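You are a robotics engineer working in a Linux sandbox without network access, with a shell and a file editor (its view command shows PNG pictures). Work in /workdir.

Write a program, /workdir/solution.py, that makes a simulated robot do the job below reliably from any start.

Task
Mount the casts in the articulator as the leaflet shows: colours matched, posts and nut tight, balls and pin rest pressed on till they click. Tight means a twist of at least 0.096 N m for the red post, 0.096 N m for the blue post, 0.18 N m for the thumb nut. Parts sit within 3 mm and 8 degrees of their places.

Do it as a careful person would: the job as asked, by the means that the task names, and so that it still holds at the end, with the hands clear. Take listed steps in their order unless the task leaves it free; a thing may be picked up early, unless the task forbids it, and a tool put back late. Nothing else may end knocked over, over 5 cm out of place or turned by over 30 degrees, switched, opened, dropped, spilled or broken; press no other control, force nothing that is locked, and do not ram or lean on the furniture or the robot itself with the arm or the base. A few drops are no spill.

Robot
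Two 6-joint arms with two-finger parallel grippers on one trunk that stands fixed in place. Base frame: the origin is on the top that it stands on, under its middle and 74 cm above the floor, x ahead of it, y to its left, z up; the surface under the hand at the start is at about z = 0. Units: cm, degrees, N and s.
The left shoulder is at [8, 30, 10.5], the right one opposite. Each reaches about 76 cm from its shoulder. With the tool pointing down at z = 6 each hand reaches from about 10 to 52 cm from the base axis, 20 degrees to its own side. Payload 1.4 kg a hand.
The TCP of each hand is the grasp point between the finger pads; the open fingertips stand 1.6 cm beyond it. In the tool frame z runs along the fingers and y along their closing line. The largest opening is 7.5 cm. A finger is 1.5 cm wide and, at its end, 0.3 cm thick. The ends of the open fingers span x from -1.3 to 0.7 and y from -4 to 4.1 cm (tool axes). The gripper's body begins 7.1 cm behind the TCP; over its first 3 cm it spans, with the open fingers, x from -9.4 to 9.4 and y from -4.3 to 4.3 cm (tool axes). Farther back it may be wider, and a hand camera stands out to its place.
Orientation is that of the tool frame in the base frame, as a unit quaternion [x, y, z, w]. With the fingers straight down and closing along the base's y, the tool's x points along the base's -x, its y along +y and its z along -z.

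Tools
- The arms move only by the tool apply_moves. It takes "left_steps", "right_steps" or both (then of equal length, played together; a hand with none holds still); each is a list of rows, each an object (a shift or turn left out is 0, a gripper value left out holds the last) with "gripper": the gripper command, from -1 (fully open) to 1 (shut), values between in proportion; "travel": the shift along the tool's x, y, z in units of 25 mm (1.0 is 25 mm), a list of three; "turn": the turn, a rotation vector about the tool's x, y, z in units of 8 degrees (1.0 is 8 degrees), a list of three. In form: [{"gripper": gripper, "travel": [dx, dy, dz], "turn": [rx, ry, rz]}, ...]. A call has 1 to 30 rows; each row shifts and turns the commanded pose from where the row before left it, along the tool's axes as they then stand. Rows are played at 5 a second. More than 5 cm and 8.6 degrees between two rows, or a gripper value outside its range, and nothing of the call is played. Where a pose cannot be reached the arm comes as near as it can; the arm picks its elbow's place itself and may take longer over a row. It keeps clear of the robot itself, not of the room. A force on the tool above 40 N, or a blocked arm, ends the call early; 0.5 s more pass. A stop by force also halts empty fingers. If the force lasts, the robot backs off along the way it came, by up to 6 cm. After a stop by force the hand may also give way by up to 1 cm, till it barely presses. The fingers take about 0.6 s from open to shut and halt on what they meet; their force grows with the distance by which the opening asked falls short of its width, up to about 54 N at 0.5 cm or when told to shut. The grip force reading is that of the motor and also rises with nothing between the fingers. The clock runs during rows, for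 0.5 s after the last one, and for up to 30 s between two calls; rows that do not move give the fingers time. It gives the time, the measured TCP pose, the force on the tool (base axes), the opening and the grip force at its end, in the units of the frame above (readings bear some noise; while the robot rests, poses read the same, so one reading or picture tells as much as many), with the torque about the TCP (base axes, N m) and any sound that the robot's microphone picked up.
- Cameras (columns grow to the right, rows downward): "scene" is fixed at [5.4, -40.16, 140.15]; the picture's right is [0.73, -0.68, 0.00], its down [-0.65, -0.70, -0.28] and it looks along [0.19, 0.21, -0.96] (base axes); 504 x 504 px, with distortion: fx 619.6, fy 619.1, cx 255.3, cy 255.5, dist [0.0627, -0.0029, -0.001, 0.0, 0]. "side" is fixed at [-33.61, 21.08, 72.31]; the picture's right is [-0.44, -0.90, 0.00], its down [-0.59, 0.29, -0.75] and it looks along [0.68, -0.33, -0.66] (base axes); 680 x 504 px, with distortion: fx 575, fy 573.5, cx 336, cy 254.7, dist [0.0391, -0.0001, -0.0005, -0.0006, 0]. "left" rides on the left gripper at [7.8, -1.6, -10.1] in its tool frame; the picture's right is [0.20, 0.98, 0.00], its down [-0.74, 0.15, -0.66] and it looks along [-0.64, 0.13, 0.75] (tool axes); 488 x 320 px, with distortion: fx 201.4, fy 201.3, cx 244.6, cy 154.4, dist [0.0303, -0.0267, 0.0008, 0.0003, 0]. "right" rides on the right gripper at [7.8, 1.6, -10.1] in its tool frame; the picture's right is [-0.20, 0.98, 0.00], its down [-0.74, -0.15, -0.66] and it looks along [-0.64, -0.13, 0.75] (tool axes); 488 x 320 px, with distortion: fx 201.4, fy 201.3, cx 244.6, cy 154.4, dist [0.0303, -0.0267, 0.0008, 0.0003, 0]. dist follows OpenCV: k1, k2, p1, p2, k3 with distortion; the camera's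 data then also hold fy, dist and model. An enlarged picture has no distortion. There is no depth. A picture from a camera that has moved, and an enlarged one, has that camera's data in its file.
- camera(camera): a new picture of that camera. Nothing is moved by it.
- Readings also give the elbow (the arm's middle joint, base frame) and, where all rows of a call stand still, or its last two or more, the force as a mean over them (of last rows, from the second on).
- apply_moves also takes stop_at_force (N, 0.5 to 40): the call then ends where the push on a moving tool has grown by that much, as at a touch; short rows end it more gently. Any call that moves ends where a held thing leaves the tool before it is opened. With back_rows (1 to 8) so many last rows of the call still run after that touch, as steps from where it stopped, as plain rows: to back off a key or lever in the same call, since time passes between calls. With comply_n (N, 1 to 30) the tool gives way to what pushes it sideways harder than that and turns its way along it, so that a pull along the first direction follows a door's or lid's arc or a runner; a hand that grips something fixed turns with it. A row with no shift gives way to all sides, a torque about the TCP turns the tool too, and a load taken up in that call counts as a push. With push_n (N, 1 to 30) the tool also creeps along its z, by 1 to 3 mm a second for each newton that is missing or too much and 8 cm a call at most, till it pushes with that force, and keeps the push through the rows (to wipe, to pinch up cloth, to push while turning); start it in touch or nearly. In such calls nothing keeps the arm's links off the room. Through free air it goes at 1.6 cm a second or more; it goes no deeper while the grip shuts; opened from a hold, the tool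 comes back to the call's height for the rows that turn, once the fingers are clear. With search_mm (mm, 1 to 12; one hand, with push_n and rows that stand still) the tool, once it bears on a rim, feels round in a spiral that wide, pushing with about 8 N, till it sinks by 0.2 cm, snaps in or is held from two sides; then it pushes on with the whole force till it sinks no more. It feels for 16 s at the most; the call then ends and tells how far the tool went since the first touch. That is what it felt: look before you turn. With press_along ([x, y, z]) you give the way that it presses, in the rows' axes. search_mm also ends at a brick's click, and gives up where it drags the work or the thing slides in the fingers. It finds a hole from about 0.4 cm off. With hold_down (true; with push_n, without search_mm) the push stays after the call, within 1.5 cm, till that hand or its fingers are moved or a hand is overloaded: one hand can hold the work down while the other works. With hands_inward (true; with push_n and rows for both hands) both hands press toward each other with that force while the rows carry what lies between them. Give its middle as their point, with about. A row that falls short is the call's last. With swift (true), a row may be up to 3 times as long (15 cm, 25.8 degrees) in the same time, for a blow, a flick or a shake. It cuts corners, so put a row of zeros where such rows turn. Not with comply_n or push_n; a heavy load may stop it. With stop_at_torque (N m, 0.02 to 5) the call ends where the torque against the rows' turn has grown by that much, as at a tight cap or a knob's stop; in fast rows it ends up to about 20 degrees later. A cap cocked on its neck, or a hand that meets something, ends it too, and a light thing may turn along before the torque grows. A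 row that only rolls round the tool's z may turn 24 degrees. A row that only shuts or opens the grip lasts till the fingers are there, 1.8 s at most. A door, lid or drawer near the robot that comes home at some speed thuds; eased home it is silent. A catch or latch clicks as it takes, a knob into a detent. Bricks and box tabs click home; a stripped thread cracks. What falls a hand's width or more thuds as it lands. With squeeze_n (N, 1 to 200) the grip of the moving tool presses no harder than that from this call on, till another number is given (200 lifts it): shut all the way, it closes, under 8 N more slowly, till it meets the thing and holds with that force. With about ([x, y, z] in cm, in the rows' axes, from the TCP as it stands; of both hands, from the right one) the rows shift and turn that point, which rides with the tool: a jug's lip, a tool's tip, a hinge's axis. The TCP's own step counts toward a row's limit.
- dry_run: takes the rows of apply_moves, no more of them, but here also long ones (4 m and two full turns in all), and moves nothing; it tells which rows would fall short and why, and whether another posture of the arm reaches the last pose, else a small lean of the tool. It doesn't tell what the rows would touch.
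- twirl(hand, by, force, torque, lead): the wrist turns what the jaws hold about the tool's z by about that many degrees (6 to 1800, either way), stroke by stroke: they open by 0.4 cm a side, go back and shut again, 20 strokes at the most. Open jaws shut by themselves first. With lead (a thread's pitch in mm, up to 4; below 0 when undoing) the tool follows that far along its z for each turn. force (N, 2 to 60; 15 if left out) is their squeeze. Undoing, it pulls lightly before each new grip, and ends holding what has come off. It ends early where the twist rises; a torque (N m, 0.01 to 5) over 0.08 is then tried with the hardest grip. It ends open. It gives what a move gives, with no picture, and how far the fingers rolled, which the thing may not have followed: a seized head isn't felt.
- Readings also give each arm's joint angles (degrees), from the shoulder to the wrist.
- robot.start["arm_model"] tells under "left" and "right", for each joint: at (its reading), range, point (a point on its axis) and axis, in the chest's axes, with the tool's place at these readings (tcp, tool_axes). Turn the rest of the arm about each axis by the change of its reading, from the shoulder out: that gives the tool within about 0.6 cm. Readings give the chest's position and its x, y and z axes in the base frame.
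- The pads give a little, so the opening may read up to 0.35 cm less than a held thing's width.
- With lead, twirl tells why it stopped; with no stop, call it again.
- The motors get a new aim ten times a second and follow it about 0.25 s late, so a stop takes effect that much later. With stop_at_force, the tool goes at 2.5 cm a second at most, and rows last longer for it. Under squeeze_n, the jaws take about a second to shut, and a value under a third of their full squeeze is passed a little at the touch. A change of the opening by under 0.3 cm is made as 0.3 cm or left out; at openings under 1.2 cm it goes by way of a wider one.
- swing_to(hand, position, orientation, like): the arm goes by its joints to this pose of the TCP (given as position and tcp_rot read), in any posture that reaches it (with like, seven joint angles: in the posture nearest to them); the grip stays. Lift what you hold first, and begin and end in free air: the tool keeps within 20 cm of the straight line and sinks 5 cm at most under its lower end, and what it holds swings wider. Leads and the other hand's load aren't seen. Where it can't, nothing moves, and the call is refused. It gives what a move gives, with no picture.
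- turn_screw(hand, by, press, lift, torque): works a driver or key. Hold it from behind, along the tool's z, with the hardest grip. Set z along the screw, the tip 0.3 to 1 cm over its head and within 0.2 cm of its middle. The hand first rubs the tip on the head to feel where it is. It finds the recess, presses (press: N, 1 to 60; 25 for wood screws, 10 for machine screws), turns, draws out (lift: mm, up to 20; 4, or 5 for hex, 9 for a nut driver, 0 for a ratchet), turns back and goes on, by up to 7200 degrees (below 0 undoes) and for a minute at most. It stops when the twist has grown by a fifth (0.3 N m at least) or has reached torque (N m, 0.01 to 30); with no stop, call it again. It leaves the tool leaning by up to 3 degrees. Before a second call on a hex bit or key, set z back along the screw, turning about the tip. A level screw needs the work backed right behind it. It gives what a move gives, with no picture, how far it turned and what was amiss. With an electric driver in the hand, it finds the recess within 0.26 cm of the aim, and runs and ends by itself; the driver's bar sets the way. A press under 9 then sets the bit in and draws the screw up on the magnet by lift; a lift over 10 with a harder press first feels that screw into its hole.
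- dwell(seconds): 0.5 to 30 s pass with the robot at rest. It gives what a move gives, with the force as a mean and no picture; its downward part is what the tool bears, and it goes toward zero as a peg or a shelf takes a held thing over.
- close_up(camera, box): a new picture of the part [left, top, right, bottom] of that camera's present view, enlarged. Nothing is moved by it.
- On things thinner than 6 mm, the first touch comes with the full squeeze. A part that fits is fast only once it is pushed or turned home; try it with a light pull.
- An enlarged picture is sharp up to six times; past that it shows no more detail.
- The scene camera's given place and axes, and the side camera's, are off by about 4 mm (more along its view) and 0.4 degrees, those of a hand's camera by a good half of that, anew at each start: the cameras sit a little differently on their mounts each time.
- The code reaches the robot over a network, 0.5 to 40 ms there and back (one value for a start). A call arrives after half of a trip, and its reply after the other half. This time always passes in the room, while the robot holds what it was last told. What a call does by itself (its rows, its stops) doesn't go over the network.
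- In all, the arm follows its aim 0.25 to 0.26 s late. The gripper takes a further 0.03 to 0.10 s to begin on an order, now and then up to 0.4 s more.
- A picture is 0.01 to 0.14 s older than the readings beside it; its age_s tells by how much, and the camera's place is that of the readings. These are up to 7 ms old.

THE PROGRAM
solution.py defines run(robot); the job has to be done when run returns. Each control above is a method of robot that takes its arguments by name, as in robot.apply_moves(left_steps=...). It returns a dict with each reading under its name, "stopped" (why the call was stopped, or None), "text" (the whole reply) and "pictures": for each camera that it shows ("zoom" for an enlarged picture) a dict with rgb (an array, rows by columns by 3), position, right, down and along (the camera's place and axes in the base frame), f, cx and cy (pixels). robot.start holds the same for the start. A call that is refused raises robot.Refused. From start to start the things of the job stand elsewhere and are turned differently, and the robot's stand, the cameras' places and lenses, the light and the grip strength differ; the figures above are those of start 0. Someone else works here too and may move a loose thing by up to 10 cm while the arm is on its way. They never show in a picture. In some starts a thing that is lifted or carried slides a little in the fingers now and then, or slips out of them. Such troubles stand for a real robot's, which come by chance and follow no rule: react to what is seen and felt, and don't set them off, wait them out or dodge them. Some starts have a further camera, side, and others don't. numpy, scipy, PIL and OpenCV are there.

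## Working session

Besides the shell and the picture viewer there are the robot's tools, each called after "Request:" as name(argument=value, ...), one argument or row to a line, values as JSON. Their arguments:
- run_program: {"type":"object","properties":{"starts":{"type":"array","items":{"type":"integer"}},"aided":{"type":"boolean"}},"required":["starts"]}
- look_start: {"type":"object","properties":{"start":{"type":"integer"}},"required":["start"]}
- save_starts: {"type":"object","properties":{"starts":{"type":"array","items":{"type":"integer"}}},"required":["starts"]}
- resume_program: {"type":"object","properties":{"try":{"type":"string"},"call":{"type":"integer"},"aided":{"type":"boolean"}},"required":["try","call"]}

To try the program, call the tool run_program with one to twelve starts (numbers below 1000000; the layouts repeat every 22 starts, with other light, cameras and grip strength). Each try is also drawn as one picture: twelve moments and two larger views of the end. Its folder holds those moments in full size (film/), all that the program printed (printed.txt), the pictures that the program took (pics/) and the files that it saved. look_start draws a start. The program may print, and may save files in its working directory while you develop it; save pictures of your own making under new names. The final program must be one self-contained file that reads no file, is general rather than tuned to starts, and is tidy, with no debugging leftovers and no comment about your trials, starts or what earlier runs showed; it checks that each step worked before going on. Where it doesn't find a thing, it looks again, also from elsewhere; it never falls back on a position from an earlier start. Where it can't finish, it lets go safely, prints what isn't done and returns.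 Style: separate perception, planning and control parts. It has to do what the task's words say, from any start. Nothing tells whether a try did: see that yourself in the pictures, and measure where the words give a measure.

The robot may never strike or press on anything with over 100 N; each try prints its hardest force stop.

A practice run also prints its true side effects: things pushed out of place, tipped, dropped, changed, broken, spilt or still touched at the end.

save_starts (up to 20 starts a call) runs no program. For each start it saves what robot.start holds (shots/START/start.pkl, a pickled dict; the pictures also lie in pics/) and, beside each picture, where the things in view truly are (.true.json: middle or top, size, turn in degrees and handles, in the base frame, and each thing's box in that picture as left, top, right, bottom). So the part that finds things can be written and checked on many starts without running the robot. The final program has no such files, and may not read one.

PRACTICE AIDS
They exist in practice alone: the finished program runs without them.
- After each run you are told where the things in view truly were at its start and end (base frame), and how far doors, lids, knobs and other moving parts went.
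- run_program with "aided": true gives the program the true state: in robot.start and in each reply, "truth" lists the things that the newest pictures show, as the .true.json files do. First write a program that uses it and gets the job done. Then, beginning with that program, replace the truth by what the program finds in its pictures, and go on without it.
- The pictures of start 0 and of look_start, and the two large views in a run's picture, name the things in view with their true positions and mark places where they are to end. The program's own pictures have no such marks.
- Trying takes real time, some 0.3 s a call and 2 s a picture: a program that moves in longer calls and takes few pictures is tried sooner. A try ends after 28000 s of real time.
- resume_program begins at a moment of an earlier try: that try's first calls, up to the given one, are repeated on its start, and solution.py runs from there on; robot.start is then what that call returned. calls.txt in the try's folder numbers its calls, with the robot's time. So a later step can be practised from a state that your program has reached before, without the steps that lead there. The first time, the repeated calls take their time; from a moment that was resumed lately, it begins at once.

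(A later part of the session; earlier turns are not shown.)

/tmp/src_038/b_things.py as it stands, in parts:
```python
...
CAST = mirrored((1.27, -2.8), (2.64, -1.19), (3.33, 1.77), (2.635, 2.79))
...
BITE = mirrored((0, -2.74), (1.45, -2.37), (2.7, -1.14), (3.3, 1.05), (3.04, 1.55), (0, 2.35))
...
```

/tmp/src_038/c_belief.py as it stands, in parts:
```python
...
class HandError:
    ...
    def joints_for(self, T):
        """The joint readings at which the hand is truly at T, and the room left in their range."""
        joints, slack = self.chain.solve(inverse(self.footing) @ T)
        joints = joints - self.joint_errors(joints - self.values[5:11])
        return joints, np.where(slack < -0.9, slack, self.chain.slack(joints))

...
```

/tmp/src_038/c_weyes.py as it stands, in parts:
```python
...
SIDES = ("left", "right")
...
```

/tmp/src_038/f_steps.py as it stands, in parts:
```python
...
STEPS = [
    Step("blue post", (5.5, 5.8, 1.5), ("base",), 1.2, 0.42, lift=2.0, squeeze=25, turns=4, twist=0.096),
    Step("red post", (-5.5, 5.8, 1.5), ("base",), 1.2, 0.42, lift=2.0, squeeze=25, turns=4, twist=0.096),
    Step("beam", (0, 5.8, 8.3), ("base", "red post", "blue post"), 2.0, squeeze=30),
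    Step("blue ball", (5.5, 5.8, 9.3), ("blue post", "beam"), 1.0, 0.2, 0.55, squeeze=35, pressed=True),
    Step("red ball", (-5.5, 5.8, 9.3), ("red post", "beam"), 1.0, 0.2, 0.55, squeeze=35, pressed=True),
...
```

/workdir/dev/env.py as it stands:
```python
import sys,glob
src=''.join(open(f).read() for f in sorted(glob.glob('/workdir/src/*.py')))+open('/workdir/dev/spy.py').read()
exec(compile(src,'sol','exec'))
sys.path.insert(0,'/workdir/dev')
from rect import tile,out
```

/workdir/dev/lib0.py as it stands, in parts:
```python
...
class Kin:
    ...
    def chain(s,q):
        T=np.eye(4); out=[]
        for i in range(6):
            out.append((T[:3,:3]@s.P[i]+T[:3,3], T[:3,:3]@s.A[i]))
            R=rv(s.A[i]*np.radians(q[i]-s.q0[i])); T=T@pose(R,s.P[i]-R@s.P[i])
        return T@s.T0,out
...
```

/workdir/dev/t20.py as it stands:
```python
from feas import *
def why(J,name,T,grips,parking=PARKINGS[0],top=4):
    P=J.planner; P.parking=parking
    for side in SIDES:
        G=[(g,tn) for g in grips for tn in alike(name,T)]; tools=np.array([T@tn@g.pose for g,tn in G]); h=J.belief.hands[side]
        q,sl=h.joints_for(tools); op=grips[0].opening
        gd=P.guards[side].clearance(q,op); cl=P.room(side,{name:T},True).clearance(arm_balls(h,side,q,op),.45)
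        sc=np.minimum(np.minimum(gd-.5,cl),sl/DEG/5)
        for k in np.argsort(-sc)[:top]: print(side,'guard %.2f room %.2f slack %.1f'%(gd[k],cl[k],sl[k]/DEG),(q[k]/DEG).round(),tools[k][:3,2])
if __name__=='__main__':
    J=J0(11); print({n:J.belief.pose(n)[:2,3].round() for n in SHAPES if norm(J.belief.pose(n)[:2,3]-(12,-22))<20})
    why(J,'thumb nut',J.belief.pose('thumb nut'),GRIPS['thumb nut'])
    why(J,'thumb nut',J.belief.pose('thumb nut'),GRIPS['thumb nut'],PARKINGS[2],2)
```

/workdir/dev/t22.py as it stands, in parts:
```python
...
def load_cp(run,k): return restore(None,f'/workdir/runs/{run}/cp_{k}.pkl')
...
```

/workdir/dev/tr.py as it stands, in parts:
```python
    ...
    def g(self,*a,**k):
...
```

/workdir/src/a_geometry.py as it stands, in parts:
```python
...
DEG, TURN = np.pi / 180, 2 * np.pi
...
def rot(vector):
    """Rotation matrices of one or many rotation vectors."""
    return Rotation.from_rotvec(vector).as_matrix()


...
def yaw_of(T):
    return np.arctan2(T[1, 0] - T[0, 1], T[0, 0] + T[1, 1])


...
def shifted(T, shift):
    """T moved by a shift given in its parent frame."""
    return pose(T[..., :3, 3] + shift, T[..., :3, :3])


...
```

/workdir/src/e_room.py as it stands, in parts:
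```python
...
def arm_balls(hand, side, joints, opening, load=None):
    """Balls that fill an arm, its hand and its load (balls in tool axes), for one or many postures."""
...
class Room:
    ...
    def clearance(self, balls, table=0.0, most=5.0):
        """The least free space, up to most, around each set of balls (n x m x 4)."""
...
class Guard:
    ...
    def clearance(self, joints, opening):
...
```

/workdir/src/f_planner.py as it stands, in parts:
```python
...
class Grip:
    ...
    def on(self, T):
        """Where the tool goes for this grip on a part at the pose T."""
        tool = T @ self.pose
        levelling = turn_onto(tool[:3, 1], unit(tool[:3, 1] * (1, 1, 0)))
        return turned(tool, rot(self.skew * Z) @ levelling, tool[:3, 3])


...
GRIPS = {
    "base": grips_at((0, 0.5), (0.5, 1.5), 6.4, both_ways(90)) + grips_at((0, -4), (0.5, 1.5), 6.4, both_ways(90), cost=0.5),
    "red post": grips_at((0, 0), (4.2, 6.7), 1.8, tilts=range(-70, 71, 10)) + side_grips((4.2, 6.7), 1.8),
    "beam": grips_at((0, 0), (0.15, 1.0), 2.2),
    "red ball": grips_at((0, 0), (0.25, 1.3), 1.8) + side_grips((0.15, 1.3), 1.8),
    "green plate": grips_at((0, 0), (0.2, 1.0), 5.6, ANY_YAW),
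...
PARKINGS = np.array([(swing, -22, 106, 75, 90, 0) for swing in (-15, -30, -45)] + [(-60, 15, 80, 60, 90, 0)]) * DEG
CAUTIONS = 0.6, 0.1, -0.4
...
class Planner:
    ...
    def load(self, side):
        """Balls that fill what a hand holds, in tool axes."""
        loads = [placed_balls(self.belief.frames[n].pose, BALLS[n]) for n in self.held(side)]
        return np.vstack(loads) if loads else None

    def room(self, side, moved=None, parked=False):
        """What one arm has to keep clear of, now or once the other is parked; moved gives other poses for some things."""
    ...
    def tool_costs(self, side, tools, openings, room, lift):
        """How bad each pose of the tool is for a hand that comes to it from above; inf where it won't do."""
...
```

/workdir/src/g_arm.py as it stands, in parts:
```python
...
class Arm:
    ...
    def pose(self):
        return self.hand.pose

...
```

View /workdir/runs/040_start20/film/11_852s.png

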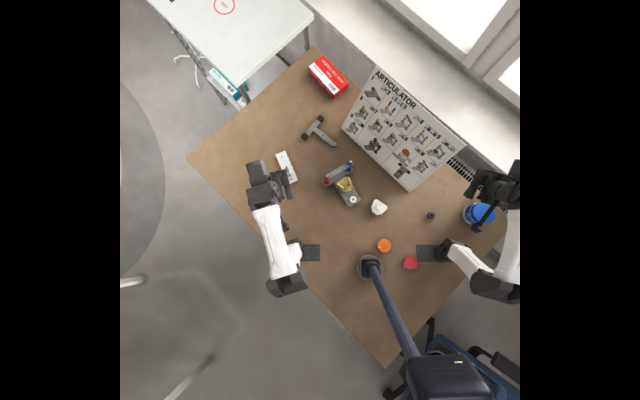

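```bash
cd /workdir && cat dev/t22.py; cat dev/spy.py | head -80; cat src/d_kinematics.py
```

```text
from t20 import *
class NoRobot: start=None
def load_cp(run,k): return restore(None,f'/workdir/runs/{run}/cp_{k}.pkl')
if __name__=='__main__':
    job=load_cp('035_start4',11); J=job.bench; b=J.belief
    for n in ('upper arm','leaflet'): T=b.pose(n); print(n,T[:3,3],yaw_of(T)/DEG)
    print([ (t['name'],t['centre'],t['yaw'],t['size']) for t in Spy.truth.values() if t['name']=='leaflet'])
    why(J,'upper arm',b.pose('upper arm'),GRIPS['upper arm']+OFF_CENTRE_GRIPS['upper arm'])
    s=STEPS[11]; print('seat'); why(J,'upper arm',J.seat(s),GRIPS['upper arm'])
    for side in SIDES: print(side,J.planner.grip_costs(side,'upper arm',GRIPS['upper arm'],J.seat(s),s.entry+.7)[0])
# ---- dev harness
import pickle, time, os, json, sys, types
np.set_printoptions(precision=2,suppress=True,linewidth=200)
LONG={'base':'articulator base','beam':'cross beam','green plate':'green mounting plate','orange plate':'orange mounting plate','red ball':'red hinge ball','blue ball':'blue hinge ball','board':'parts board','putty tub':'putty base tub'}
SHORT={v:k for k,v in LONG.items()}
U6=np.r_[1,1,1,DEG,DEG,DEG]
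class Spy:
    n=0; t=0; truth={}; pics=0
    def __init__(s,robot): s.__dict__['r']=robot; s.__dict__['start']=robot.start; s.__dict__['Refused']=robot.Refused; Spy.note(robot.start)
    def proxy(s,start): s.__dict__['start']=start; return s
    @staticmethod
    def note(r):
        Spy.t=r.get('time_s',Spy.t)
        for t in r.get('truth') or []: Spy.truth[SHORT.get(t['name'],t['name'])]=t
    def __getattr__(s,name):
        def f(**k):
            Spy.n+=1; r=getattr(s.r,name)(**k); Spy.note(r)
            extra={a:b for a,b in r.items() if not(a.startswith(('left_','right_','chest')) or a in('text','pictures','time_s','truth') or 'joints allow' in a or b is None)}
            if extra and name not in('camera','close_up'): log('    >',name,extra)
            return r
        return f
def log(*a):
    with open('log.txt','a') as f: print(f'[{Spy.n} {Spy.t:.0f}s]',*a,file=f)
def truth_pose(n,t=None):
    t=t or Spy.truth[n]; R=rot(t['yaw']*DEG*Z)
    if t['tilt']>45: R=R@rot(90*DEG*Y)
    return pose(np.array(t['centre'])-R@SHAPES[n].centre,R)
def overlay(pic,items,others=(),up=2):
    im=cv2.resize(pic.rgb[:,:,::-1].astype(np.uint8),None,fx=up,fy=up,interpolation=cv2.INTER_CUBIC)
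    for k,(s,T) in enumerate(items):
        o=visible_outline(pic,s,T,items[:k]+items[k+1:]+list(others))
        for p,r in zip(o.pixels,o.rim): cv2.circle(im,tuple(np.round(((p+.5)*up-.5)*16).astype(int)),9,(0,255,0) if r else (0,255,255),-1,cv2.LINE_AA,4)
    return im
_study=Eyes.study
def study(self,picture,camera,names):
    _reg(); os.makedirs('looks',exist_ok=True); b=self.belief; fr=camera+' camera'
    state=pickle.dumps((b,self.openings,self.viewpoints)); before={n:b.relative(n,fr)[0] for n in b.frames if n in SHAPES}
    t=time.process_time(); fits=_study(self,picture,camera,names); t=time.process_time()-t
    log(f'    look {camera[0]}',' | '.join(f"{n} m{f.match:.2f} l{f.length:.0f} d{norm(point(f.pose,SHAPES[n].centre)-point(before[n],SHAPES[n].centre)):.2f}" for n,f in fits.items() if n in names or n=='base'))
    back=inverse(b.pose(fr))
    cv2.imwrite(f'looks/{Spy.n:04d}.png',picture.rgb[:,:,::-1].astype(np.uint8))
    pickle.dump(dict(state=state,camera=camera,names=names,fits=fits,focal=picture.focal,centre=picture.centre,read=picture.read_pose,truth=dict(Spy.truth),hands=self.arms_in(camera),after={n:back@b.pose(n) for n in before}),open(f'looks/{Spy.n:04d}.pkl','wb'))
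    return fits
Eyes.study=study
def _reg():
    m=types.ModuleType('sol'); m.__dict__.update(globals()); sys.modules['sol']=m
    for v in list(globals().values()):
        if isinstance(v,type) and v.__module__ in(__name__,'sol'): v.__module__='sol'
class Pk(pickle.Pickler):
    def persistent_id(s,o): return 'robot' if isinstance(o,Spy) else None
def checkpoint(job,tag):
    _reg()
    for l in job.bench.eyes.lenses.values(): l._gradients={}
    Pk(open(f'cp_{tag}.pkl','wb')).dump((job,Spy.n,Spy.truth)); log('CHECKPOINT',tag,'call',Spy.n)
def restore(robot,path):
    _reg()
    u=type('U',(pickle.Unpickler,),{'persistent_load':lambda s,p:robot})(open(path,'rb'))
    job,Spy.n,Spy.truth=u.load(); return job
def seed_from_truth(job,start):
    import glob
    for f in glob.glob(f'/workdir/shots/{start}/pics/*.true.json'):
        for t in json.load(open(f))['things']: Spy.truth.setdefault(SHORT.get(t['name'],t['name']),t)
    a,b=(np.array(Spy.truth[n]['centre']) for n in('red post','blue post'))
    Spy.truth.setdefault('board',dict(centre=[b[0],b[1],2.1],yaw=np.arctan2(*(b-a)[1::-1])/DEG,tilt=0))
    for n,t in Spy.truth.items():
        if n=='leaflet': job.belief.put(n,None,flat_pose(*t['centre'][:2],t['yaw']*DEG)@pose((0,-1.9,0))@stances(n)[0],spread(.1,.1))
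        elif n in SHAPES:
            T=truth_pose(n); T[2,3]={'red post':.8,'blue post':.8,'incisal pin':1.2}.get(n,.9 if t['tilt']>45 else 0)
            A=adjoint(inverse(pose((0,0,0),T[:3,:3])))
            job.belief.put(n,None,T,A@spread((.2,.2,.01),(.1,.1,0 if n in ROUND_PARTS and t['tilt']<45 else 1.5))@A.T+(spread(0,(2,2,0)) if n=='incisal pin' else 0))
        else: job.planner.obstacles.append((flat_pose(*t['centre'][:2],t['yaw']*DEG,t['centre'][2]),np.array(t['size'])/2+1,0))
def fresh(robot,path,done):
    """a new Bench from the truth kept in a checkpoint; the first `done` steps are mounted"""
    restore(robot,path); J=Bench(robot.proxy(start_of(start_number()))); seed_from_truth(J,start_number())
    for s in STEPS[:done]: J.belief.put(s.name,'base',pose(s.seat),spread(.05,(.5,.5,.5*(s.name not in ROUND_PARTS))))
    for a in J.arms.values(): a.call('dwell',seconds=.5); a.lose_aim()
    return J
def start_of(n): return pickle.load(open(f'/workdir/shots/{n}/start.pkl','rb'))
def start_number():
    n=int(os.getcwd().split('start')[-1].split('_')[0]); return {6:50,7:51}.get(n%22,n%22)
# ======================================================================================
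# Planning: the arms' kinematics and room
# ======================================================================================

JOINTS = [0, 1, 3, 4, 5, 6]
DOWN = np.diag([-1.0, 1.0, -1.0])
FULL_OPENING = 7.5


def angle_about(axis, a, b):
    """The turn about an axis that takes direction a towards direction b."""
    return np.arctan2(np.cross(a, b) @ axis, (a * b).sum(-1) - (a @ axis) * (b @ axis))


class Chain:
    """One arm as the robot describes it: six turning joints, the middle three parallel."""

    def __init__(self, model, chest):
        self.rest = np.array(model["at"])[JOINTS] * DEG
        self.limits = np.array(model["range"])[JOINTS] * DEG
        self.points = np.array(model["point"])[JOINTS] + chest
        self.axes = unit(np.array(model["axis"])[JOINTS])
        self.tool = pose(np.array(model["tcp"]) + chest, rot(rotvec(np.array(model["tool_axes"]).T)))
        self.wrist = self.points[5] + self.axes[5] * ((self.points[4] - self.points[5]) @ self.axes[5])
        self.foot = self.points[0] * (1, 1, 0)
        self.weights = {1: (12.4, self.points[1:3].mean(0)), 2: (8.5, self.points[2:4].mean(0)), 3: (4.6, self.points[4]),
                        4: (3.5, self.wrist), 5: (7.0, point(self.tool, (-3.5, 0, -9)))}

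    def links(self, q):
        """How each link has moved from the rest posture: six poses for each posture."""
        out, T = [], np.eye(4)
        for j in range(6):
            R = rot((q[..., j, None] - self.rest[j]) * self.axes[j])
            T = T @ pose(self.points[j] - R @ self.points[j], R)
            out.append(T)
        return out

    def forward(self, q):
        return self.links(q)[5] @ self.tool

    def rates(self, q, at=(0, 0, 0)):
        """How fast a point of the tool shifts and turns (base axes) with each joint."""
        links = self.links(q)
        place = point(links[5] @ self.tool, at)
        axes = [L[..., :3, :3] @ a for L, a in zip(links, self.axes)]
        return np.stack([np.concatenate([np.cross(a, place - point(L, p)), a], -1)
                         for L, a, p in zip(links, axes, self.points)], -1)

    def torques(self, q):
        """About what torque (N m) the links' weights put on each joint."""
        links, moment, total, out = self.links(q), 0.0, 0.0, np.zeros(q.shape)
        for j in range(5, 0, -1):
            weight, centre = self.weights[j]
            moment, total = moment + weight * point(links[j], centre), total + weight
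            lever, axis = moment - total * point(links[j], self.points[j]), links[j][..., :3, :3] @ self.axes[j]
            out[..., j] = (lever[..., 0] * axis[..., 1] - lever[..., 1] * axis[..., 0]) / 100
        return out

    def slack(self, q):
        return np.minimum(q - self.limits[:, 0], self.limits[:, 1] - q).min(-1)

    def within(self, q, margin=0.3 * DEG):
        return np.clip(q, self.limits[:, 0] + margin, self.limits[:, 1] - margin)

    def solve(self, T):
        """Joint angles (elbow up) for tool poses, and how far they stay inside their range."""
        single = T.ndim == 2
        G = T.reshape(-1, 4, 4) @ inverse(self.tool)
        (a1, a2, a3, a4, a5, a6), (p1, p2, p3, p4) = self.axes, self.points[:4]
        ahead = np.cross(a2, Z)
        wrist = point(G, self.wrist) - p1
        side = np.arcsin(np.clip((self.wrist - p1) @ a2 / (norm(wrist[:, :2]) + 1e-9), -1, 1))
        t1 = angle_about(a1, ahead, wrist) - side * a1[2]
        back = rot(-t1[:, None] * a1)
        R = back @ G[:, :3, :3]
        roll_axis = R @ a6
        lean = np.cross(a5, a6) @ a2
        t5 = np.sign(lean) * (np.arcsin(np.clip(roll_axis @ a2, -1, 1)) - np.arcsin(a6 @ a2))
        R5 = rot(t5[:, None] * a5)
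        pitch = angle_about(a2, R5 @ a6, roll_axis)
        R4 = rot(pitch[:, None] * a2)
        t6 = angle_about(a6, a5, np.swapaxes(R4 @ R5, 1, 2) @ R @ a5)
        reach = (back @ wrist[..., None])[..., 0] + p1 - R4 @ (self.wrist - p4) - p2
        upper, fore = (v - np.multiply.outer(v @ a2, a2) for v in (p3 - p2, p4 - p3))
        span = norm(reach - np.outer(reach @ a2, a2))
        cosine = (span ** 2 - upper @ upper - fore @ fore) / (2 * norm(upper) * norm(fore))
        bend = np.arccos(np.clip(cosine, -1, 1)) - angle_about(a2, upper, fore)
        t2 = angle_about(a2, upper + rot(bend[:, None] * a2) @ fore, reach)
        turns = np.stack([t1, t2, bend * (a3 @ a2), (pitch - t2 - bend) * (a4 @ a2), t5, t6], -1)
        q = wrap(turns + self.rest)
        slack = np.where(np.abs(cosine) < 1, self.slack(q), -np.abs(cosine))
        return (q[0], slack[0]) if single else (q, slack)
```

```bash
cd /workdir && cat dev/t20.py; sed -n 1,198p src/b_shapes.py | sed -n 95,198p; cat src/b_things.py
```

```text
from feas import *
def why(J,name,T,grips,parking=PARKINGS[0],top=4):
    P=J.planner; P.parking=parking
    for side in SIDES:
        G=[(g,tn) for g in grips for tn in alike(name,T)]; tools=np.array([T@tn@g.pose for g,tn in G]); h=J.belief.hands[side]
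        q,sl=h.joints_for(tools); op=grips[0].opening
        gd=P.guards[side].clearance(q,op); cl=P.room(side,{name:T},True).clearance(arm_balls(h,side,q,op),.45)
        sc=np.minimum(np.minimum(gd-.5,cl),sl/DEG/5)
        for k in np.argsort(-sc)[:top]: print(side,'guard %.2f room %.2f slack %.1f'%(gd[k],cl[k],sl[k]/DEG),(q[k]/DEG).round(),tools[k][:3,2])
if __name__=='__main__':
    J=J0(11); print({n:J.belief.pose(n)[:2,3].round() for n in SHAPES if norm(J.belief.pose(n)[:2,3]-(12,-22))<20})
    why(J,'thumb nut',J.belief.pose('thumb nut'),GRIPS['thumb nut'])
    why(J,'thumb nut',J.belief.pose('thumb nut'),GRIPS['thumb nut'],PARKINGS[2],2)
    """A flat mark or the mouth of a hole, on a face that looks up (1) or down (-1)."""
    outline: np.ndarray
    z: float
    colour: str
    facing: int = 1

    def covers(self, points):
        along, towards = np.roll(self.outline, -1, 0) - self.outline, points[:, None, :2] - self.outline
        left = along[:, 0] * towards[..., 1] - along[:, 1] * towards[..., 0]
        return (left > 0).all(1) & (np.abs(points[:, 2] - self.z) < 0.1)


def along_edges(a, b):
    """Evenly spaced points on edges: their edge, place, direction and share of its length."""
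    counts = np.maximum(np.round(norm(b - a) / EDGE_SPACING), 1).astype(int)
    edge = np.repeat(np.arange(len(a)), counts)
    fraction = (np.concatenate([np.arange(n) for n in counts]) + 0.5) / counts[edge]
    return edge, a[edge] + fraction[:, None] * (b - a)[edge], unit(b - a)[edge], (norm(b - a) / counts)[edge]


class Shape:
    """What a thing looks like: convex solids, flat marks and at most one ball (centre, radius)."""

    def __init__(self, solids, marks=(), ball=None):
        self.solids, self.marks, self.ball = list(solids), list(marks), ball
        rows = [self._solid_edges(s) for s in self.solids if s.drawn] + [self._mark_edges(m) for m in self.marks]
        self.points, self.tangents, self.first, self.second, self.lengths, self.sharp, self.hollow = (
            np.concatenate(column) for column in zip(*rows))
        if ball:
            centre, radius = ball
            rings = [level(circle(radius * np.cos(a)), centre[2] + radius * np.sin(a)) for a in np.linspace(-1.3, 1.3, 7)]
            self.solids.append(Solid(np.array(rings), "grey", drawn=False))
        self.corners = np.vstack([s.corners for s in self.solids])
        self.centre = (self.corners.min(0) + self.corners.max(0)) / 2
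        self.radius = norm(self.corners - self.centre).max()

    def _solid_edges(self, solid):
        a, b, first, second = solid.edges()
        edge, points, tangents, lengths = along_edges(a, b)
        first, second = first[edge], second[edge]
        cosine = (first * second).sum(1, keepdims=True)
        others = [s for s in self.solids if s.drawn and s is not solid]

        def buried(offset, solids=others):
            return np.any([s.contains(points + 0.015 * offset) for s in solids] + [np.zeros(len(points), bool)], 0)

        def seamless(face, other):
            beyond = 2 * unit(other - cosine * face)
            return buried(beyond - face, [s for s in others if s.colour == solid.colour]) & ~buried(beyond + face)

        off_first, off_second = buried(first - second / 2), buried(second - first / 2)
        hollow = buried(first + second)
        keep = np.where(hollow, off_first ^ off_second, ~(off_first | off_second))
        keep &= ~(seamless(first, second) | seamless(second, first))
        first, second = (np.where((hollow & off)[:, None], -n, n) for off, n in ((off_first, first), (off_second, second)))
        return [v[keep] for v in (points, tangents, first, second, lengths, cosine[:, 0] < np.cos(33 * DEG), hollow)]

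    @staticmethod
    def _mark_edges(mark):
        ring = level(mark.outline, mark.z)
        _, points, tangents, lengths = along_edges(ring, np.roll(ring, -1, 0))
        normals, yes = np.tile(mark.facing * Z, (len(points), 1)), np.ones(len(points), bool)
        return points, tangents, normals, normals, lengths, yes, ~yes

    def outline(self, eye):
        """The edge points that face an eye: place, direction, length, a way off the surface, rim or not."""
        sight = unit(eye - self.points)
        a, b = (sight * self.first).sum(1), (sight * self.second).sum(1)
        rim = ((a > 0) != (b > 0)) & ~self.hollow
        use = rim | (self.sharp & (np.minimum(a, b) > 0.08))
        rows = [self.points[use], self.tangents[use], self.lengths[use], unit(self.first + self.second)[use], rim[use]]
        if self.ball:
            centre, radius = self.ball
            back = radius ** 2 / norm(eye - centre)
            frame = turn_onto(Z, unit(eye - centre))
            ring = level(circle(np.sqrt(radius ** 2 - back ** 2)), back) @ frame.T
            extra = [centre + ring, unit(np.cross(frame[:, 2], ring)), np.full(ROUND, 2 * np.pi * radius / ROUND),
                     unit(ring), np.ones(ROUND, bool)]
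            rows = [np.concatenate(pair) for pair in zip(rows, extra)]
        return rows

    def colours_seen(self, eye, points):
        """For rays from the eye to points: at which share of their way they meet the shape, and its colour there."""
        entries = np.array([solid.entry(eye, points) for solid in self.solids])
        shares, colours = entries.min(0), np.array([s.colour for s in self.solids], object)[entries.argmin(0)]
        for mark in self.marks:
            colours[mark.covers(eye + shares.clip(0, 1)[:, None] * (points - eye))] = mark.colour
        return shares, colours


class Blob:
    """Balls (x, y, z, radius) that only hide what is behind them."""

    def __init__(self, balls):
        self.balls, self.solids = balls, [self]
        self.centre = balls[:, :3].mean(0)
        self.radius = (norm(balls[:, :3] - self.centre) + balls[:, 3]).max()

    def blocks(self, eye, points):
        rays, centres = points - eye, self.balls[:, :3] - eye
        nearest = (rays @ centres.T / (rays ** 2).sum(1, keepdims=True)).clip(0, 1)
        return (norm(nearest[..., None] * rays[:, None] - centres) < self.balls[:, 3]).any(1)




def key_block(z, colour):
    return prism(mirrored((0.85, -0.9), (1.35, 0.9)), z, z + 0.6, colour, top=0.12)


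def base_shape():
    plates = [prism(outline, 0.3, 1.5, "grey", 0.1, 0.1)
              for outline in (rectangle(-7.4, 7.4, 4.1, 7.5, 0.8), rectangle(-3.2, 3.2, -8.8, 4.4, 1.2))]
    studs = [prism(circle(0.3, x, 5.8), 1.5, 2.7, "grey", 0.08) for x in (-5.5, 5.5)]
    discs = [Mark(circle(1.3, x, 5.8), 1.5, colour) for x, colour in ((-5.5, "red"), (5.5, "blue"))]
    return Shape(plates + studs + [key_block(1.5, "grey"), prism(circle(0.5, 0, -6.8), 1.5, 2.2, "grey", 0.12)], discs)


def post_shape(colour):
    return Shape([prism(circle(0.9), 0, 6.75, colour), prism(circle(0.44), 6.75, 8.8, "grey", 0.12)])


def ball_shape(colour):
    return Shape([prism(circle(0.89), 0.03, 1.3, colour)], [Mark(circle(0.57), 0.03, colour, -1)], (1.88 * Z, 0.7))


def plate_shape(colour, top):
    return Shape([prism(circle(2.8), 0, 0.97, colour), top], [Mark(mirrored((0, -2.52), (0.42, -1.79)), 1.0, "white")])


def upper_arm_shape():
    sockets = [prism(rectangle(x, x + 2.57, 4.5, 7.07, 0.25), 0, 1.58, "black") for x in (-6.8, 4.23)]
    bars = [prism(rectangle(-1.19, 1.19, -5.77, 4.6), 0.36, 1.18, "grey"),
            prism(rectangle(-4.23, 4.23, 4.6, 6.96), 0.36, 1.18, "grey")]
    holes = [Mark(circle(0.35), 1.18, "black"), Mark(circle(0.34, 0, -6.8), 1.58, "black")]
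    return Shape(sockets + bars + [prism(circle(1.08, 0, -6.8), 0, 1.58, "grey")], holes)


CAST = mirrored((1.27, -2.8), (2.64, -1.19), (3.33, 1.77), (2.635, 2.79))
TEETH = mirrored((0.8, -2.0), (2.0, -1.2), (2.7, 0.2), (3.05, 1.7), (2.8, 2.2))
BITE = mirrored((0, -2.74), (1.45, -2.37), (2.7, -1.14), (3.3, 1.05), (3.04, 1.55), (0, 2.35))
SHAPES = {
    "base": base_shape(),
    "board": Shape([prism(rectangle(-7.5, 7.5, -2.4, 2.4), 0, 0.8, "white"), prism(circle(1.1, 5.2), 0.8, 4.2, "white")],
                   [Mark(circle(0.46, 5.2), 4.2, "grey")]),
    "red post": post_shape("red"),
    "blue post": post_shape("blue"),
    "beam": Shape([prism(rectangle(-6.82, 6.82, -1.1, 1.1, 0.52), 0, 0.95, "grey")],
                  [Mark(circle(0.51, x), 0.97, "black") for x in (-5.5, 5.5)]),
    "red ball": ball_shape("red"),
    "blue ball": ball_shape("blue"),
    "green plate": plate_shape("green", key_block(0.99, "green")),
    "pin rest": Shape([prism(circle(1.5), 0, 1.12, "white")], [Mark(circle(0.5), 1.2, "grey")]),
    "lower cast": Shape([prism(inset(CAST, 0.08), 0, 1.2, "white"), prism(CAST, 1.2, 2.28, "yellow"),
                         prism(TEETH, 2.27, 3.75, "yellow", drawn=False)]),
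    "wax bite": Shape([prism(BITE, 0, 0.97, "pink")], [Mark(inset(BITE, 0.24), 0.97, "pink")]),
    "upper cast": Shape([prism(TEETH, -0.05, 1.31, "slate", drawn=False), prism(CAST, 1.3, 2.6, "slate"),
                         prism(inset(CAST, 0.03), 2.6, 3.68, "white"), key_block(3.69, "white")]),
    "orange plate": plate_shape("orange", prism(circle(0.29), 0.97, 3.0, "grey", 0.08)),
    "upper arm": upper_arm_shape(),
    "incisal pin": Shape([prism(circle(0.3), 0, 10.0, "grey"), prism(circle(0.71), 10.0, 11.58, "grey")]),
    "thumb nut": Shape([prism(circle(1.38), 0.55, 1.56, "black"), prism(circle(0.8), 0, 0.55, "black", drawn=False)],
                       [Mark(circle(0.42), 1.62, "black")]),
    "leaflet": Shape([prism(rectangle(-21, 21, 0, 30.3), -0.4, 0, "paper")]),
    "wax box": Shape([prism(rectangle(-9, 9, -4.5, 4.5), 0, 4, "red")], [Mark(rectangle(-9, 9, -4.5, -0.6), 4, "white")]),
    "putty tub": Shape([prism(circle(4.5), 0, 1.3, "white"), prism(circle(4.5), 1.3, 5.8, "blue", 0.4),
                        prism(circle(4.1), 5.8, 7.5, "blue")]),
}
SCENERY = ("leaflet", "wax box", "putty tub")
IN_BOARD = {"red post": pose((-5.2, 0, 0.8)), "blue post": pose((0, 0, 0.8)), "incisal pin": pose((5.2, 0, 1.2))}
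ROUND_PARTS = {"red post", "blue post", "red ball", "blue ball", "pin rest", "incisal pin", "thumb nut", "putty tub"}


def lies(T):
    return abs(T[2, 2]) < 0.45


def lying_pose(name, x, y, yaw, nod=0):
    """A round part on its side, with its middle over (x, y) and its top towards yaw, dipped by nod degrees."""
    shape = SHAPES[name]
    T = pose((x, y, 0), rot(yaw * Z) @ rot((nod + (87.6 if name == "incisal pin" else 90)) * DEG * Y)) @ pose(-shape.centre)
    return shifted(T, -carry(T, shape.corners)[:, 2].min() * Z)


def stances(name):
    """The ways in which a thing may rest on the table, with its middle over the origin."""
    upright = pose(rotation=rot(60 * DEG * X * (name == "leaflet")))
    upright = shifted(upright, -point(upright, SHAPES[name].centre) * (1, 1, 0))
    lying = lying_pose(name, 0, 0, 0)
    if "ball" in name:
        return [lying, lying_pose(name, 0, 0, 0, 17), upright]
    return [lying] if name == "incisal pin" else [lying, upright] if "post" in name else [upright]


def fingertips(opening):
    """The ends of the fingers, as their hand's camera sees them."""
    def solid(side, *rings, drawn=True):
        return Solid(np.array([level(rectangle(back, front, *sorted(side * (opening / 2 + np.array(across)))), z)
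                               for z, back, front, across in rings]), "black", drawn)

    tip = (-1.0, -2.46, 0.67, (0, 0.63)), (0.14, -1.7, 0.52, (0, 0.39)), (1.46, -0.5, 0.57, (0, 0.26))
    root = [(z, -3.5, 0.7, (-0.1, 1.2)) for z in (-3.0, -0.9)]
    return Shape([solid(side, *rings, drawn=rings is tip) for side in (1, -1) for rings in (tip, root)])


def hand_shape(opening, margin=0.2):
    """The fingers and the hand's body, a little enlarged: they hide what is behind them."""
    def finger(side):
        rings = [level(rectangle(left - margin, 0.55 + margin,
                                 *sorted((side * (opening / 2 - margin / 2), side * (opening / 2 + thick + margin)))), z)
                 for z, left, thick in ((-4.7, -9.4, 2.4), (1.6 + margin, -1.0, 0.3))]
        return Solid(np.array(rings), "black", drawn=False)

    return Shape([finger(1), finger(-1), prism(rectangle(-9.4, 1, -6.5, 6.5), -8, -4.5, "black")])
```

```bash
cd /workdir/dev && cat > t43.py <<'E'
from t22 import *
job=load_cp('040_start20',8); J=job.bench; b=J.belief; P=J.planner
name='wax bite'; T=b.pose(name); print(T[:3,3],yaw_of(T)/DEG, b.pose('orange plate')[:3,3])
grips=[replace(g, pose=g.pose, skew=s*DEG, spare=g.spare+abs(s)/20) for g in GRIPS[name] for s in range(-30,31,10)]
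for parking in PARKINGS[[0,2]]:
  P.parking=parking
  for side in SIDES:
    tools=np.array([g.on(T) for g in grips]); h=b.hands[side]
    q,sl=h.joints_for(tools); op=7.5
    gd=P.guards[side].clearance(q,op); cl=P.room(side,{name:None},True).clearance(arm_balls(h,side,q,op),.45)
    q2,sl2=h.joints_for(shifted(tools,3*Z)); gd2=P.guards[side].clearance(q2,op)
    sc=np.minimum(np.minimum(gd,cl+.5),sl/DEG/2)
    for k in np.argsort(-sc)[:6]: print(side,'guard %.2f/%.2f room %.2f slack %.1f'%(gd[k],gd2[k],cl[k],sl[k]/DEG),(q[k]/DEG).round(),tools[k][:3,2],grips[k].skew/DEG,grips[k].width)
print(P.guards['right'].chain.limits/DEG)
E
python3 t43.py; cat feas.py | head -60
```

```text
[  1.58 -17.1    0.  ] 89.73039047984896 [ 8.66 -6.63 -0.  ]
left guard 0.55/1.07 room -1.07 slack 61.3 [102.  27.  99.  19. 117.  36.] [ 0.32 -0.56 -0.77] 29.999999999999996 5.1
left guard 0.43/1.63 room -1.23 slack 57.8 [ 98.  31.  90.  30. 105.  27.] [ 0.17 -0.47 -0.87] 20.0 5.1
left guard 0.33/0.99 room -1.46 slack 67.7 [100.  25. 103.  14. 110.  26.] [ 0.22 -0.61 -0.77] 20.0 5.1
left guard -1.02/-0.72 room -1.90 slack 69.5 [ 93.  24. 106.  10.  81. -11.] [-0.22 -0.6  -0.77] -20.0 5.1
left guard 1.62/3.11 room -1.97 slack 31.2 [103.  43.  68.  57. 120.  72.] [ 0.43 -0.25 -0.87] -29.999999999999996 6.6
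left guard 0.01/1.04 room -1.99 slack 60.6 [ 97.  30.  92.  27. 100.  17.] [ 0.08 -0.49 -0.87] 10.0 5.1
right guard 0.84/0.81 room 0.59 slack 28.9 [122.  -8. 139.  59.  94. -29.] [ 0.15 -0.09 -0.98] -29.999999999999996 6.6
right guard 0.83/0.87 room 0.69 slack 19.7 [128.  12. 129.  68. 100. -22.] [ 0.43 -0.25 -0.87] -29.999999999999996 6.6
right guard 0.83/0.83 room 0.64 slack 24.5 [126.   2. 134.  63.  97. -25.] [ 0.3  -0.17 -0.94] -29.999999999999996 6.6
right guard 0.43/0.38 room 0.56 slack 30.2 [120. -20. 145.  56.  89. -42.] [-0.  0. -1.] -20.0 6.6
right guard 0.27/1.00 room 0.57 slack 30.9 [118. -18. 144.  55.  89. -34.] [-0.  0. -1.] -29.999999999999996 6.6
right guard 0.21/0.18 room 0.59 slack 29.2 [125. -10. 141.  59.  95. -36.] [ 0.16 -0.06 -0.98] -20.0 6.6
left guard 0.55/1.07 room -1.07 slack 61.3 [102.  27.  99.  19. 117.  36.] [ 0.32 -0.56 -0.77] 29.999999999999996 5.1
left guard 0.33/0.99 room -1.46 slack 67.7 [100.  25. 103.  14. 110.  26.] [ 0.22 -0.61 -0.77] 20.0 5.1
left guard -1.02/-0.72 room -1.90 slack 69.5 [ 93.  24. 106.  10.  81. -11.] [-0.22 -0.6  -0.77] -20.0 5.1
left guard -1.01/-0.73 room -1.99 slack 57.4 [ 92.  20. 118.  -9.  78.  -9.] [-0.27 -0.72 -0.64] -20.0 5.1
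left guard 0.01/1.04 room -2.07 slack 60.6 [ 97.  30.  92.  27. 100.  17.] [ 0.08 -0.49 -0.87] 10.0 5.1
left guard -1.59/-1.27 room -1.15 slack 60.2 [ 90.  21. 115.  -4.  68. -18.] [-0.39 -0.66 -0.64] -29.999999999999996 5.1
right guard 0.84/0.81 room 0.59 slack 28.9 [122.  -8. 139.  59.  94. -29.] [ 0.15 -0.09 -0.98] -29.999999999999996 6.6
right guard 0.83/0.87 room 0.69 slack 19.7 [128.  12. 129.  68. 100. -22.] [ 0.43 -0.25 -0.87] -29.999999999999996 6.6
right guard 0.83/0.83 room 0.64 slack 24.5 [126.   2. 134.  63.  97. -25.] [ 0.3  -0.17 -0.94] -29.999999999999996 6.6
right guard 0.43/0.38 room 0.56 slack 30.2 [120. -20. 145.  56.  89. -42.] [-0.  0. -1.] -20.0 6.6
right guard 0.27/1.00 room 0.57 slack 30.9 [118. -18. 144.  55.  89. -34.] [-0.  0. -1.] -29.999999999999996 6.6
right guard 0.21/0.18 room 0.59 slack 29.2 [125. -10. 141.  59.  95. -36.] [ 0.16 -0.06 -0.98] -20.0 6.6
[[-148.  173.]
 [ -88.  118.]
 [   2.  175.]
 [ -88.   88.]
 [   2.  178.]
 [-118.  118.]]
from env import *
SEED=int(os.environ.get('SEED',0)); MIRROR=bool(os.environ.get('MIRROR'))
def undist(p):
    K=np.array([[p['f'],0,p['cx']-.5],[0,p.get('fy',p['f']),p['cy']-.5],[0,0,1]]); K2=K.copy(); K2[1,1]=K2[0,0]
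    return dict(p,rgb=cv2.undistort(p['rgb'],K,np.array(p.get('dist',[0]*5),float),None,K2))
class R0:
    def __init__(s,n): s.start=pickle.load(open(f'/workdir/shots/{n}/start.pkl','rb'))
class J0:
    def __init__(s,n,mirror=False):
        Spy.truth={}; r=R0(n); s.belief=b=Belief(); st=r.start
        for k in SIDES: b.add_hand(k,Chain(st['arm_model'][k],np.array(st['chest position'])),st)
        s.eyes=Eyes(r,b); s.finder=Finder(b,s.eyes); s.planner=Planner(b,s.finder); v=View(Picture(undist(st['pictures']['scene'])),b.pose('scene camera'),s.eyes.arms_in('scene')); s.finder.table=Area(np.vstack([s.finder.table.corners,bare_table(v)*(1,-1 if mirror else 1,1)])); seed_from_truth(s,n)
        if SEED:
            rng=np.random.default_rng(SEED*100+n)
            for h in b.hands.values(): h.values[:11]=rng.normal(size=11)*np.r_[.7,.5,.25,np.array([.4,.4,.3,.2,.2,2.2,2.2,3.2])*DEG]
        if mirror:
            for k,f in b.frames.items():
                if k in SHAPES and f.parent is None and f.pose[2,3]>-100:
                    c=point(f.pose,SHAPES[k].centre); ax=f.pose[:3,2] if lies(f.pose) and k!='leaflet' else f.pose[:3,0 if k in ('board','red post','blue post') else 1]
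                    f.pose=shifted(turned(f.pose,rot(-2*np.arctan2(ax[1],ax[0])*Z),c),-2*c[1]*Y)
LAY=[0,1,2,3,4,5,50,51]+list(range(8,22))
if __name__=='__main__':
  for n in ([int(a) for a in sys.argv[1:]] or LAY):
    J=J0(n,MIRROR); b=J.belief; row=[]; t=time.time(); l=J.planner.room_for_posts()
    if l: row.append(f'SLIDE {l.side[0]}{l.cost:.0f}'); b.put('base',None,l.goal,spread(.1,1))
    B=b.pose('base')
    for s in STEPS:
        G=B@pose(s.seat)
        row.append(''.join(w[0] for w in s.name.split())+':')
        for k in range(4):
            l=J.planner.next_leg(s,G)
            if l is None: row[-1]+='---- '+str(b.pose(s.name)[:2,3].round()); break
            row[-1]+=f'{l.side[0]}{l.cost:.0f}'+('(skew%.0f)'%(l.grip.skew/DEG) if l.grip.skew else '')+('(P%.0f)'%(J.planner.parking[0]/DEG) if J.planner.parking[0]<-.3 else '')+'!'*CAUTIONS.index(J.planner.caution)+'+'*(not l.last)
            J.planner.working=l.side
            if l.last: break
            b.put(s.name,None,l.goal,spread(.1,1))
        b.put(s.name,'base',pose(s.seat),spread(.1,1))
        if s.turns:
            w=J.planner.somehow(lambda:J.planner.sweep(s.name,shifted(G,s.rest*Z),SCREW_GRIPS[s.name])); row[-1]+='/SWEEP----' if w is None else '/%s%.0f'%(w[0][0],w[2]/DEG)
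        if s.pressed and J.planner.somehow(lambda:J.planner.approach(s.name,PRESSES[s.name])) is None: row[-1]+='/PRESS----'
    print(n,B[:2,3].round(),round(yaw_of(B)/DEG),' '.join(row),'%.0fs'%(time.time()-t),flush=True)
```

```bash
cd /workdir/dev && cat > t44.py <<'E'
from t22 import *
job=load_cp('040_start20',8); J=job.bench; b=J.belief; P=J.planner
name='wax bite'; T=b.pose(name); s=STEPS[8]
grips = [replace(g, pose=turn @ g.pose, skew=skew * DEG, spare=g.spare + abs(skew) / 20, cost=g.cost + abs(skew) / 10)
                 for turn in alike(name, T) for g in GRIPS[name] for skew in range(-30, 31, 10)]
tools, openings = np.array([g.on(T) for g in grips]), np.array([g.opening for g in grips])
for P.caution in CAUTIONS:
    c=P.tool_costs('right',tools,openings,P.room('right',parked=True),1.5)
    q,sl=b.hands['right'].joints_for(tools); gd=P.guards['right'].clearance(q,7.5)
    cl=P.room('right',parked=True).clearance(arm_balls(b.hands['right'],'right',q,7.5),.45)
    print(P.caution,[(round(c[k],1),round(grips[k].skew/DEG),grips[k].width,round(gd[k],2),round(cl[k],2)) for k in np.argsort(c)[:6] if np.isfinite(c[k])])
print([(round(grips[k].skew/DEG),grips[k].width,round(gd[k],2),round(cl[k],2)) for k in np.argsort(-gd-100*(sl>0))[:12]])
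E
python3 t44.py
```

```text
0.6 []
0.1 []
-0.4 [(np.float64(3.2), -10, 6.6, np.float64(-0.22), np.float32(0.22))]
[(-30, 6.6, np.float64(0.84), np.float32(-0.42)), (-30, 6.6, np.float64(0.84), np.float32(-2.25)), (-30, 6.6, np.float64(0.84), np.float32(-0.64)), (-30, 6.6, np.float64(0.83), np.float32(-0.49)), (-30, 6.6, np.float64(0.83), np.float32(-0.46)), (-20, 6.6, np.float64(0.43), np.float32(-0.03)), (-30, 6.6, np.float64(0.27), np.float32(-0.36)), (-20, 6.6, np.float64(0.21), np.float32(-0.13)), (-20, 6.6, np.float64(0.19), np.float32(-2.27)), (-20, 6.6, np.float64(0.19), np.float32(-0.66)), (-20, 6.6, np.float64(0.19), np.float32(-0.22)), (-20, 6.6, np.float64(0.18), np.float32(-0.26))]
```

```bash
cd /workdir/dev && cat > t45.py <<'E'
from env import *
for nm,O in (('bite',BITE),('cast',CAST)):
    D=np.vstack([np.linspace(a,b,20,endpoint=False) for a,b in zip(O,np.roll(O,-1,0))])
    for yaw in range(0,180,10):
        p=D@rot(yaw*DEG*Z)[:2,:2]; hi=p[p[:,1]>p[:,1].max()-.08]; lo=p[p[:,1]<p[:,1].min()+.08]
        print(nm,yaw,'w %.2f'%np.ptp(p[:,1]),'hi x %.1f..%.1f lo x %.1f..%.1f'%(hi[:,0].min(),hi[:,0].max(),lo[:,0].min(),lo[:,0].max()))
for n in (20,108,130,152):
    for f in glob.glob(f'/workdir/shots/{n}/pics/*scene*.true.json'):
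        print(n,[(t['name'],t['centre'],t['yaw']) for t in json.load(open(f))['things'] if 'wax bite' in t['name'] or 'orange' in t['name']])
E
python3 t45.py; sed -n 1,95p ../src/b_shapes.py
```

```text
bite 0 w 5.09 hi x -0.2..0.2 lo x -0.3..0.3
bite 10 w 5.01 hi x -0.5..0.6 lo x -0.6..0.6
bite 20 w 5.22 hi x -2.4..-1.5 lo x -0.2..0.7
bite 30 w 5.64 hi x -2.0..-1.7 lo x -0.1..0.3
bite 40 w 5.89 hi x -1.5..-1.2 lo x -0.5..0.5
bite 50 w 6.13 hi x -1.1..-0.8 lo x 0.1..1.0
bite 60 w 6.32 hi x -0.7..-0.2 lo x 0.1..0.6
bite 70 w 6.39 hi x -0.2..0.4 lo x -0.3..0.8
bite 80 w 6.50 hi x 0.4..0.7 lo x 0.8..1.7
bite 90 w 6.60 hi x 0.8..1.2 lo x 0.8..1.2
bite 100 w 6.50 hi x 0.8..1.7 lo x 0.4..0.7
bite 110 w 6.39 hi x -0.3..0.8 lo x -0.2..0.4
bite 120 w 6.32 hi x 0.1..0.6 lo x -0.7..-0.2
bite 130 w 6.13 hi x 0.1..1.0 lo x -1.1..-0.8
bite 140 w 5.89 hi x -0.5..0.5 lo x -1.5..-1.2
bite 150 w 5.64 hi x -0.1..0.3 lo x -2.0..-1.7
bite 160 w 5.22 hi x -0.2..0.7 lo x -2.4..-1.5
bite 170 w 5.01 hi x -0.6..0.6 lo x -0.5..0.6
cast 0 w 5.59 hi x -2.7..2.7 lo x -1.3..1.3
cast 10 w 6.18 hi x -2.2..-1.9 lo x 0.4..0.8
cast 20 w 6.59 hi x -1.6..-1.5 lo x 0.1..0.3
cast 30 w 6.79 hi x -1.0..-0.9 lo x -0.4..-0.1
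cast 40 w 6.79 hi x -0.5..-0.2 lo x -0.8..-0.4
cast 50 w 6.60 hi x -0.3..0.4 lo x -1.3..0.9
cast 60 w 6.65 hi x -0.1..0.9 lo x -0.1..0.4
cast 70 w 6.62 hi x 0.5..0.8 lo x -0.4..0.4
cast 80 w 6.56 hi x 1.0..1.3 lo x 1.0..2.4
cast 90 w 6.66 hi x 1.5..1.9 lo x 1.5..1.9
cast 100 w 6.56 hi x 1.0..2.4 lo x 1.0..1.3
cast 110 w 6.62 hi x -0.4..0.4 lo x 0.5..0.8
cast 120 w 6.65 hi x -0.1..0.4 lo x -0.1..0.9
cast 130 w 6.60 hi x -1.3..0.9 lo x -0.3..0.4
cast 140 w 6.79 hi x -0.8..-0.4 lo x -0.5..-0.2
cast 150 w 6.79 hi x -0.4..-0.1 lo x -1.0..-0.9
cast 160 w 6.59 hi x 0.1..0.3 lo x -1.6..-1.5
cast 170 w 6.18 hi x 0.4..0.8 lo x -2.2..-1.9
20 [('wax bite', [2.1, -17.2, 0.5], 90.0), ('orange mounting plate', [9.0, -6.7, 1.5], -162.0)]
108 [('wax bite', [2.1, -17.2, 0.5], 90.0), ('orange mounting plate', [9.0, -6.7, 1.5], -162.0)]
130 [('wax bite', [2.1, -17.2, 0.5], 90.0), ('orange mounting plate', [9.0, -6.7, 1.5], -162.0)]
152 [('wax bite', [2.1, -17.2, 0.5], 90.0), ('orange mounting plate', [9.0, -6.7, 1.5], -162.0)]
# ======================================================================================
# Shapes of the parts
# ======================================================================================

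EDGE_SPACING = 0.12
ROUND = 40


def circle(radius, x=0.0, y=0.0):
    a = np.arange(ROUND) * 2 * np.pi / ROUND
    return np.c_[x + radius * np.cos(a), y + radius * np.sin(a)]


def rectangle(x0, x1, y0, y1, radius=0.0):
    if not radius:
        return np.array([(x1, y1), (x0, y1), (x0, y0), (x1, y0)], float)
    centres = rectangle(x0 + radius, x1 - radius, y0 + radius, y1 - radius)
    return np.array([c + radius * np.array([np.cos(a), np.sin(a)])
                     for k, c in enumerate(centres) for a in (k + np.arange(4) / 3) * np.pi / 2])


def mirrored(*right_half):
    """An outline from its right half, listed from the front to the back."""
    return np.array(list(right_half) + [(-x, y) for x, y in right_half[::-1] if x], float)


def inset(outline, by):
    along = unit(np.roll(outline, -1, 0) - outline)
    inward = np.c_[-along[:, 1], along[:, 0]]
    before = np.roll(inward, 1, 0)
    return outline + by * (inward + before) / (1 + (inward * before).sum(1))[:, None]


def level(outline, z):
    return np.c_[outline, np.full(len(outline), z)]


@dataclass
class Solid:
    """A convex solid through rings of points; one that isn't drawn only hides what is behind it."""
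    rings: np.ndarray
    colour: str
    drawn: bool = True

    def __post_init__(self):
        low, high = self.rings[:-1], self.rings[1:]
        self.sides = unit(np.cross(np.roll(low, -1, 1) - high, np.roll(high, -1, 1) - low))
        self.ends = unit(np.array([np.cross(r - r.mean(0), np.roll(r, -1, 0) - r.mean(0)).sum(0) * s
                                   for r, s in ((self.rings[0], -1), (self.rings[-1], 1))]))
        every = 2 if self.rings.shape[1] == ROUND else 1
        self.normals = np.vstack([self.sides[:, ::every].reshape(-1, 3), self.ends])
        on_faces = np.vstack([low[:, ::every].reshape(-1, 3), self.rings[[0, -1], 0]])
        self.offsets = (self.normals * on_faces).sum(1)
        self.corners = self.rings.reshape(-1, 3)
        self.centre = (self.corners.min(0) + self.corners.max(0)) / 2
        self.radius = norm(self.corners - self.centre).max()

    def edges(self):
        """Each edge's two ends and the normals of its two faces."""
        count = self.rings.shape[1]
        faces = np.concatenate([np.tile(self.ends[0], (1, count, 1)), self.sides, np.tile(self.ends[1], (1, count, 1))])
        around = self.rings, np.roll(self.rings, -1, 1), faces[:-1], faces[1:]
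        upward = self.rings[:-1], self.rings[1:], np.roll(self.sides, 1, 1), self.sides
        return [np.vstack([a.reshape(-1, 3), b.reshape(-1, 3)]) for a, b in zip(around, upward)]

    def contains(self, points):
        return (points @ self.normals.T - self.offsets).max(1) < 0

    def entry(self, eye, points):
        """At which share of its way each ray from the eye to a point enters this solid; inf where it doesn't."""
        rays = points - eye
        near = np.flatnonzero(norm(np.cross(unit(rays), self.centre - eye)) < self.radius)
        speed = rays[near] @ self.normals.T
        reached = (self.offsets - self.normals @ eye) / np.where(np.abs(speed) < 1e-9, 1e-9, speed)
        enter = np.where(speed < 0, reached, 0).max(1, initial=0)
        leave = np.where(speed < 0, 1, reached).min(1, initial=1)
        out = np.full(len(points), np.inf)
        out[near] = np.where(enter < leave, enter, np.inf)
        return out

    def blocks(self, eye, points):
        return np.isfinite(self.entry(eye, points))


def prism(outline, z0, z1, colour, top=0.0, bottom=0.0, drawn=True):
    """An upright prism; top and bottom are the sizes of its chamfers."""
    rings = [level(inset(outline, bottom), z0)] if bottom else []
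    rings += [level(outline, z0 + bottom), level(outline, z1 - top)]
    rings += [level(inset(outline, top), z1)] if top else []
    return Solid(np.array(rings), colour, drawn)


@dataclass
class Mark:
    """A flat mark or the mouth of a hole, on a face that looks up (1) or down (-1)."""
```

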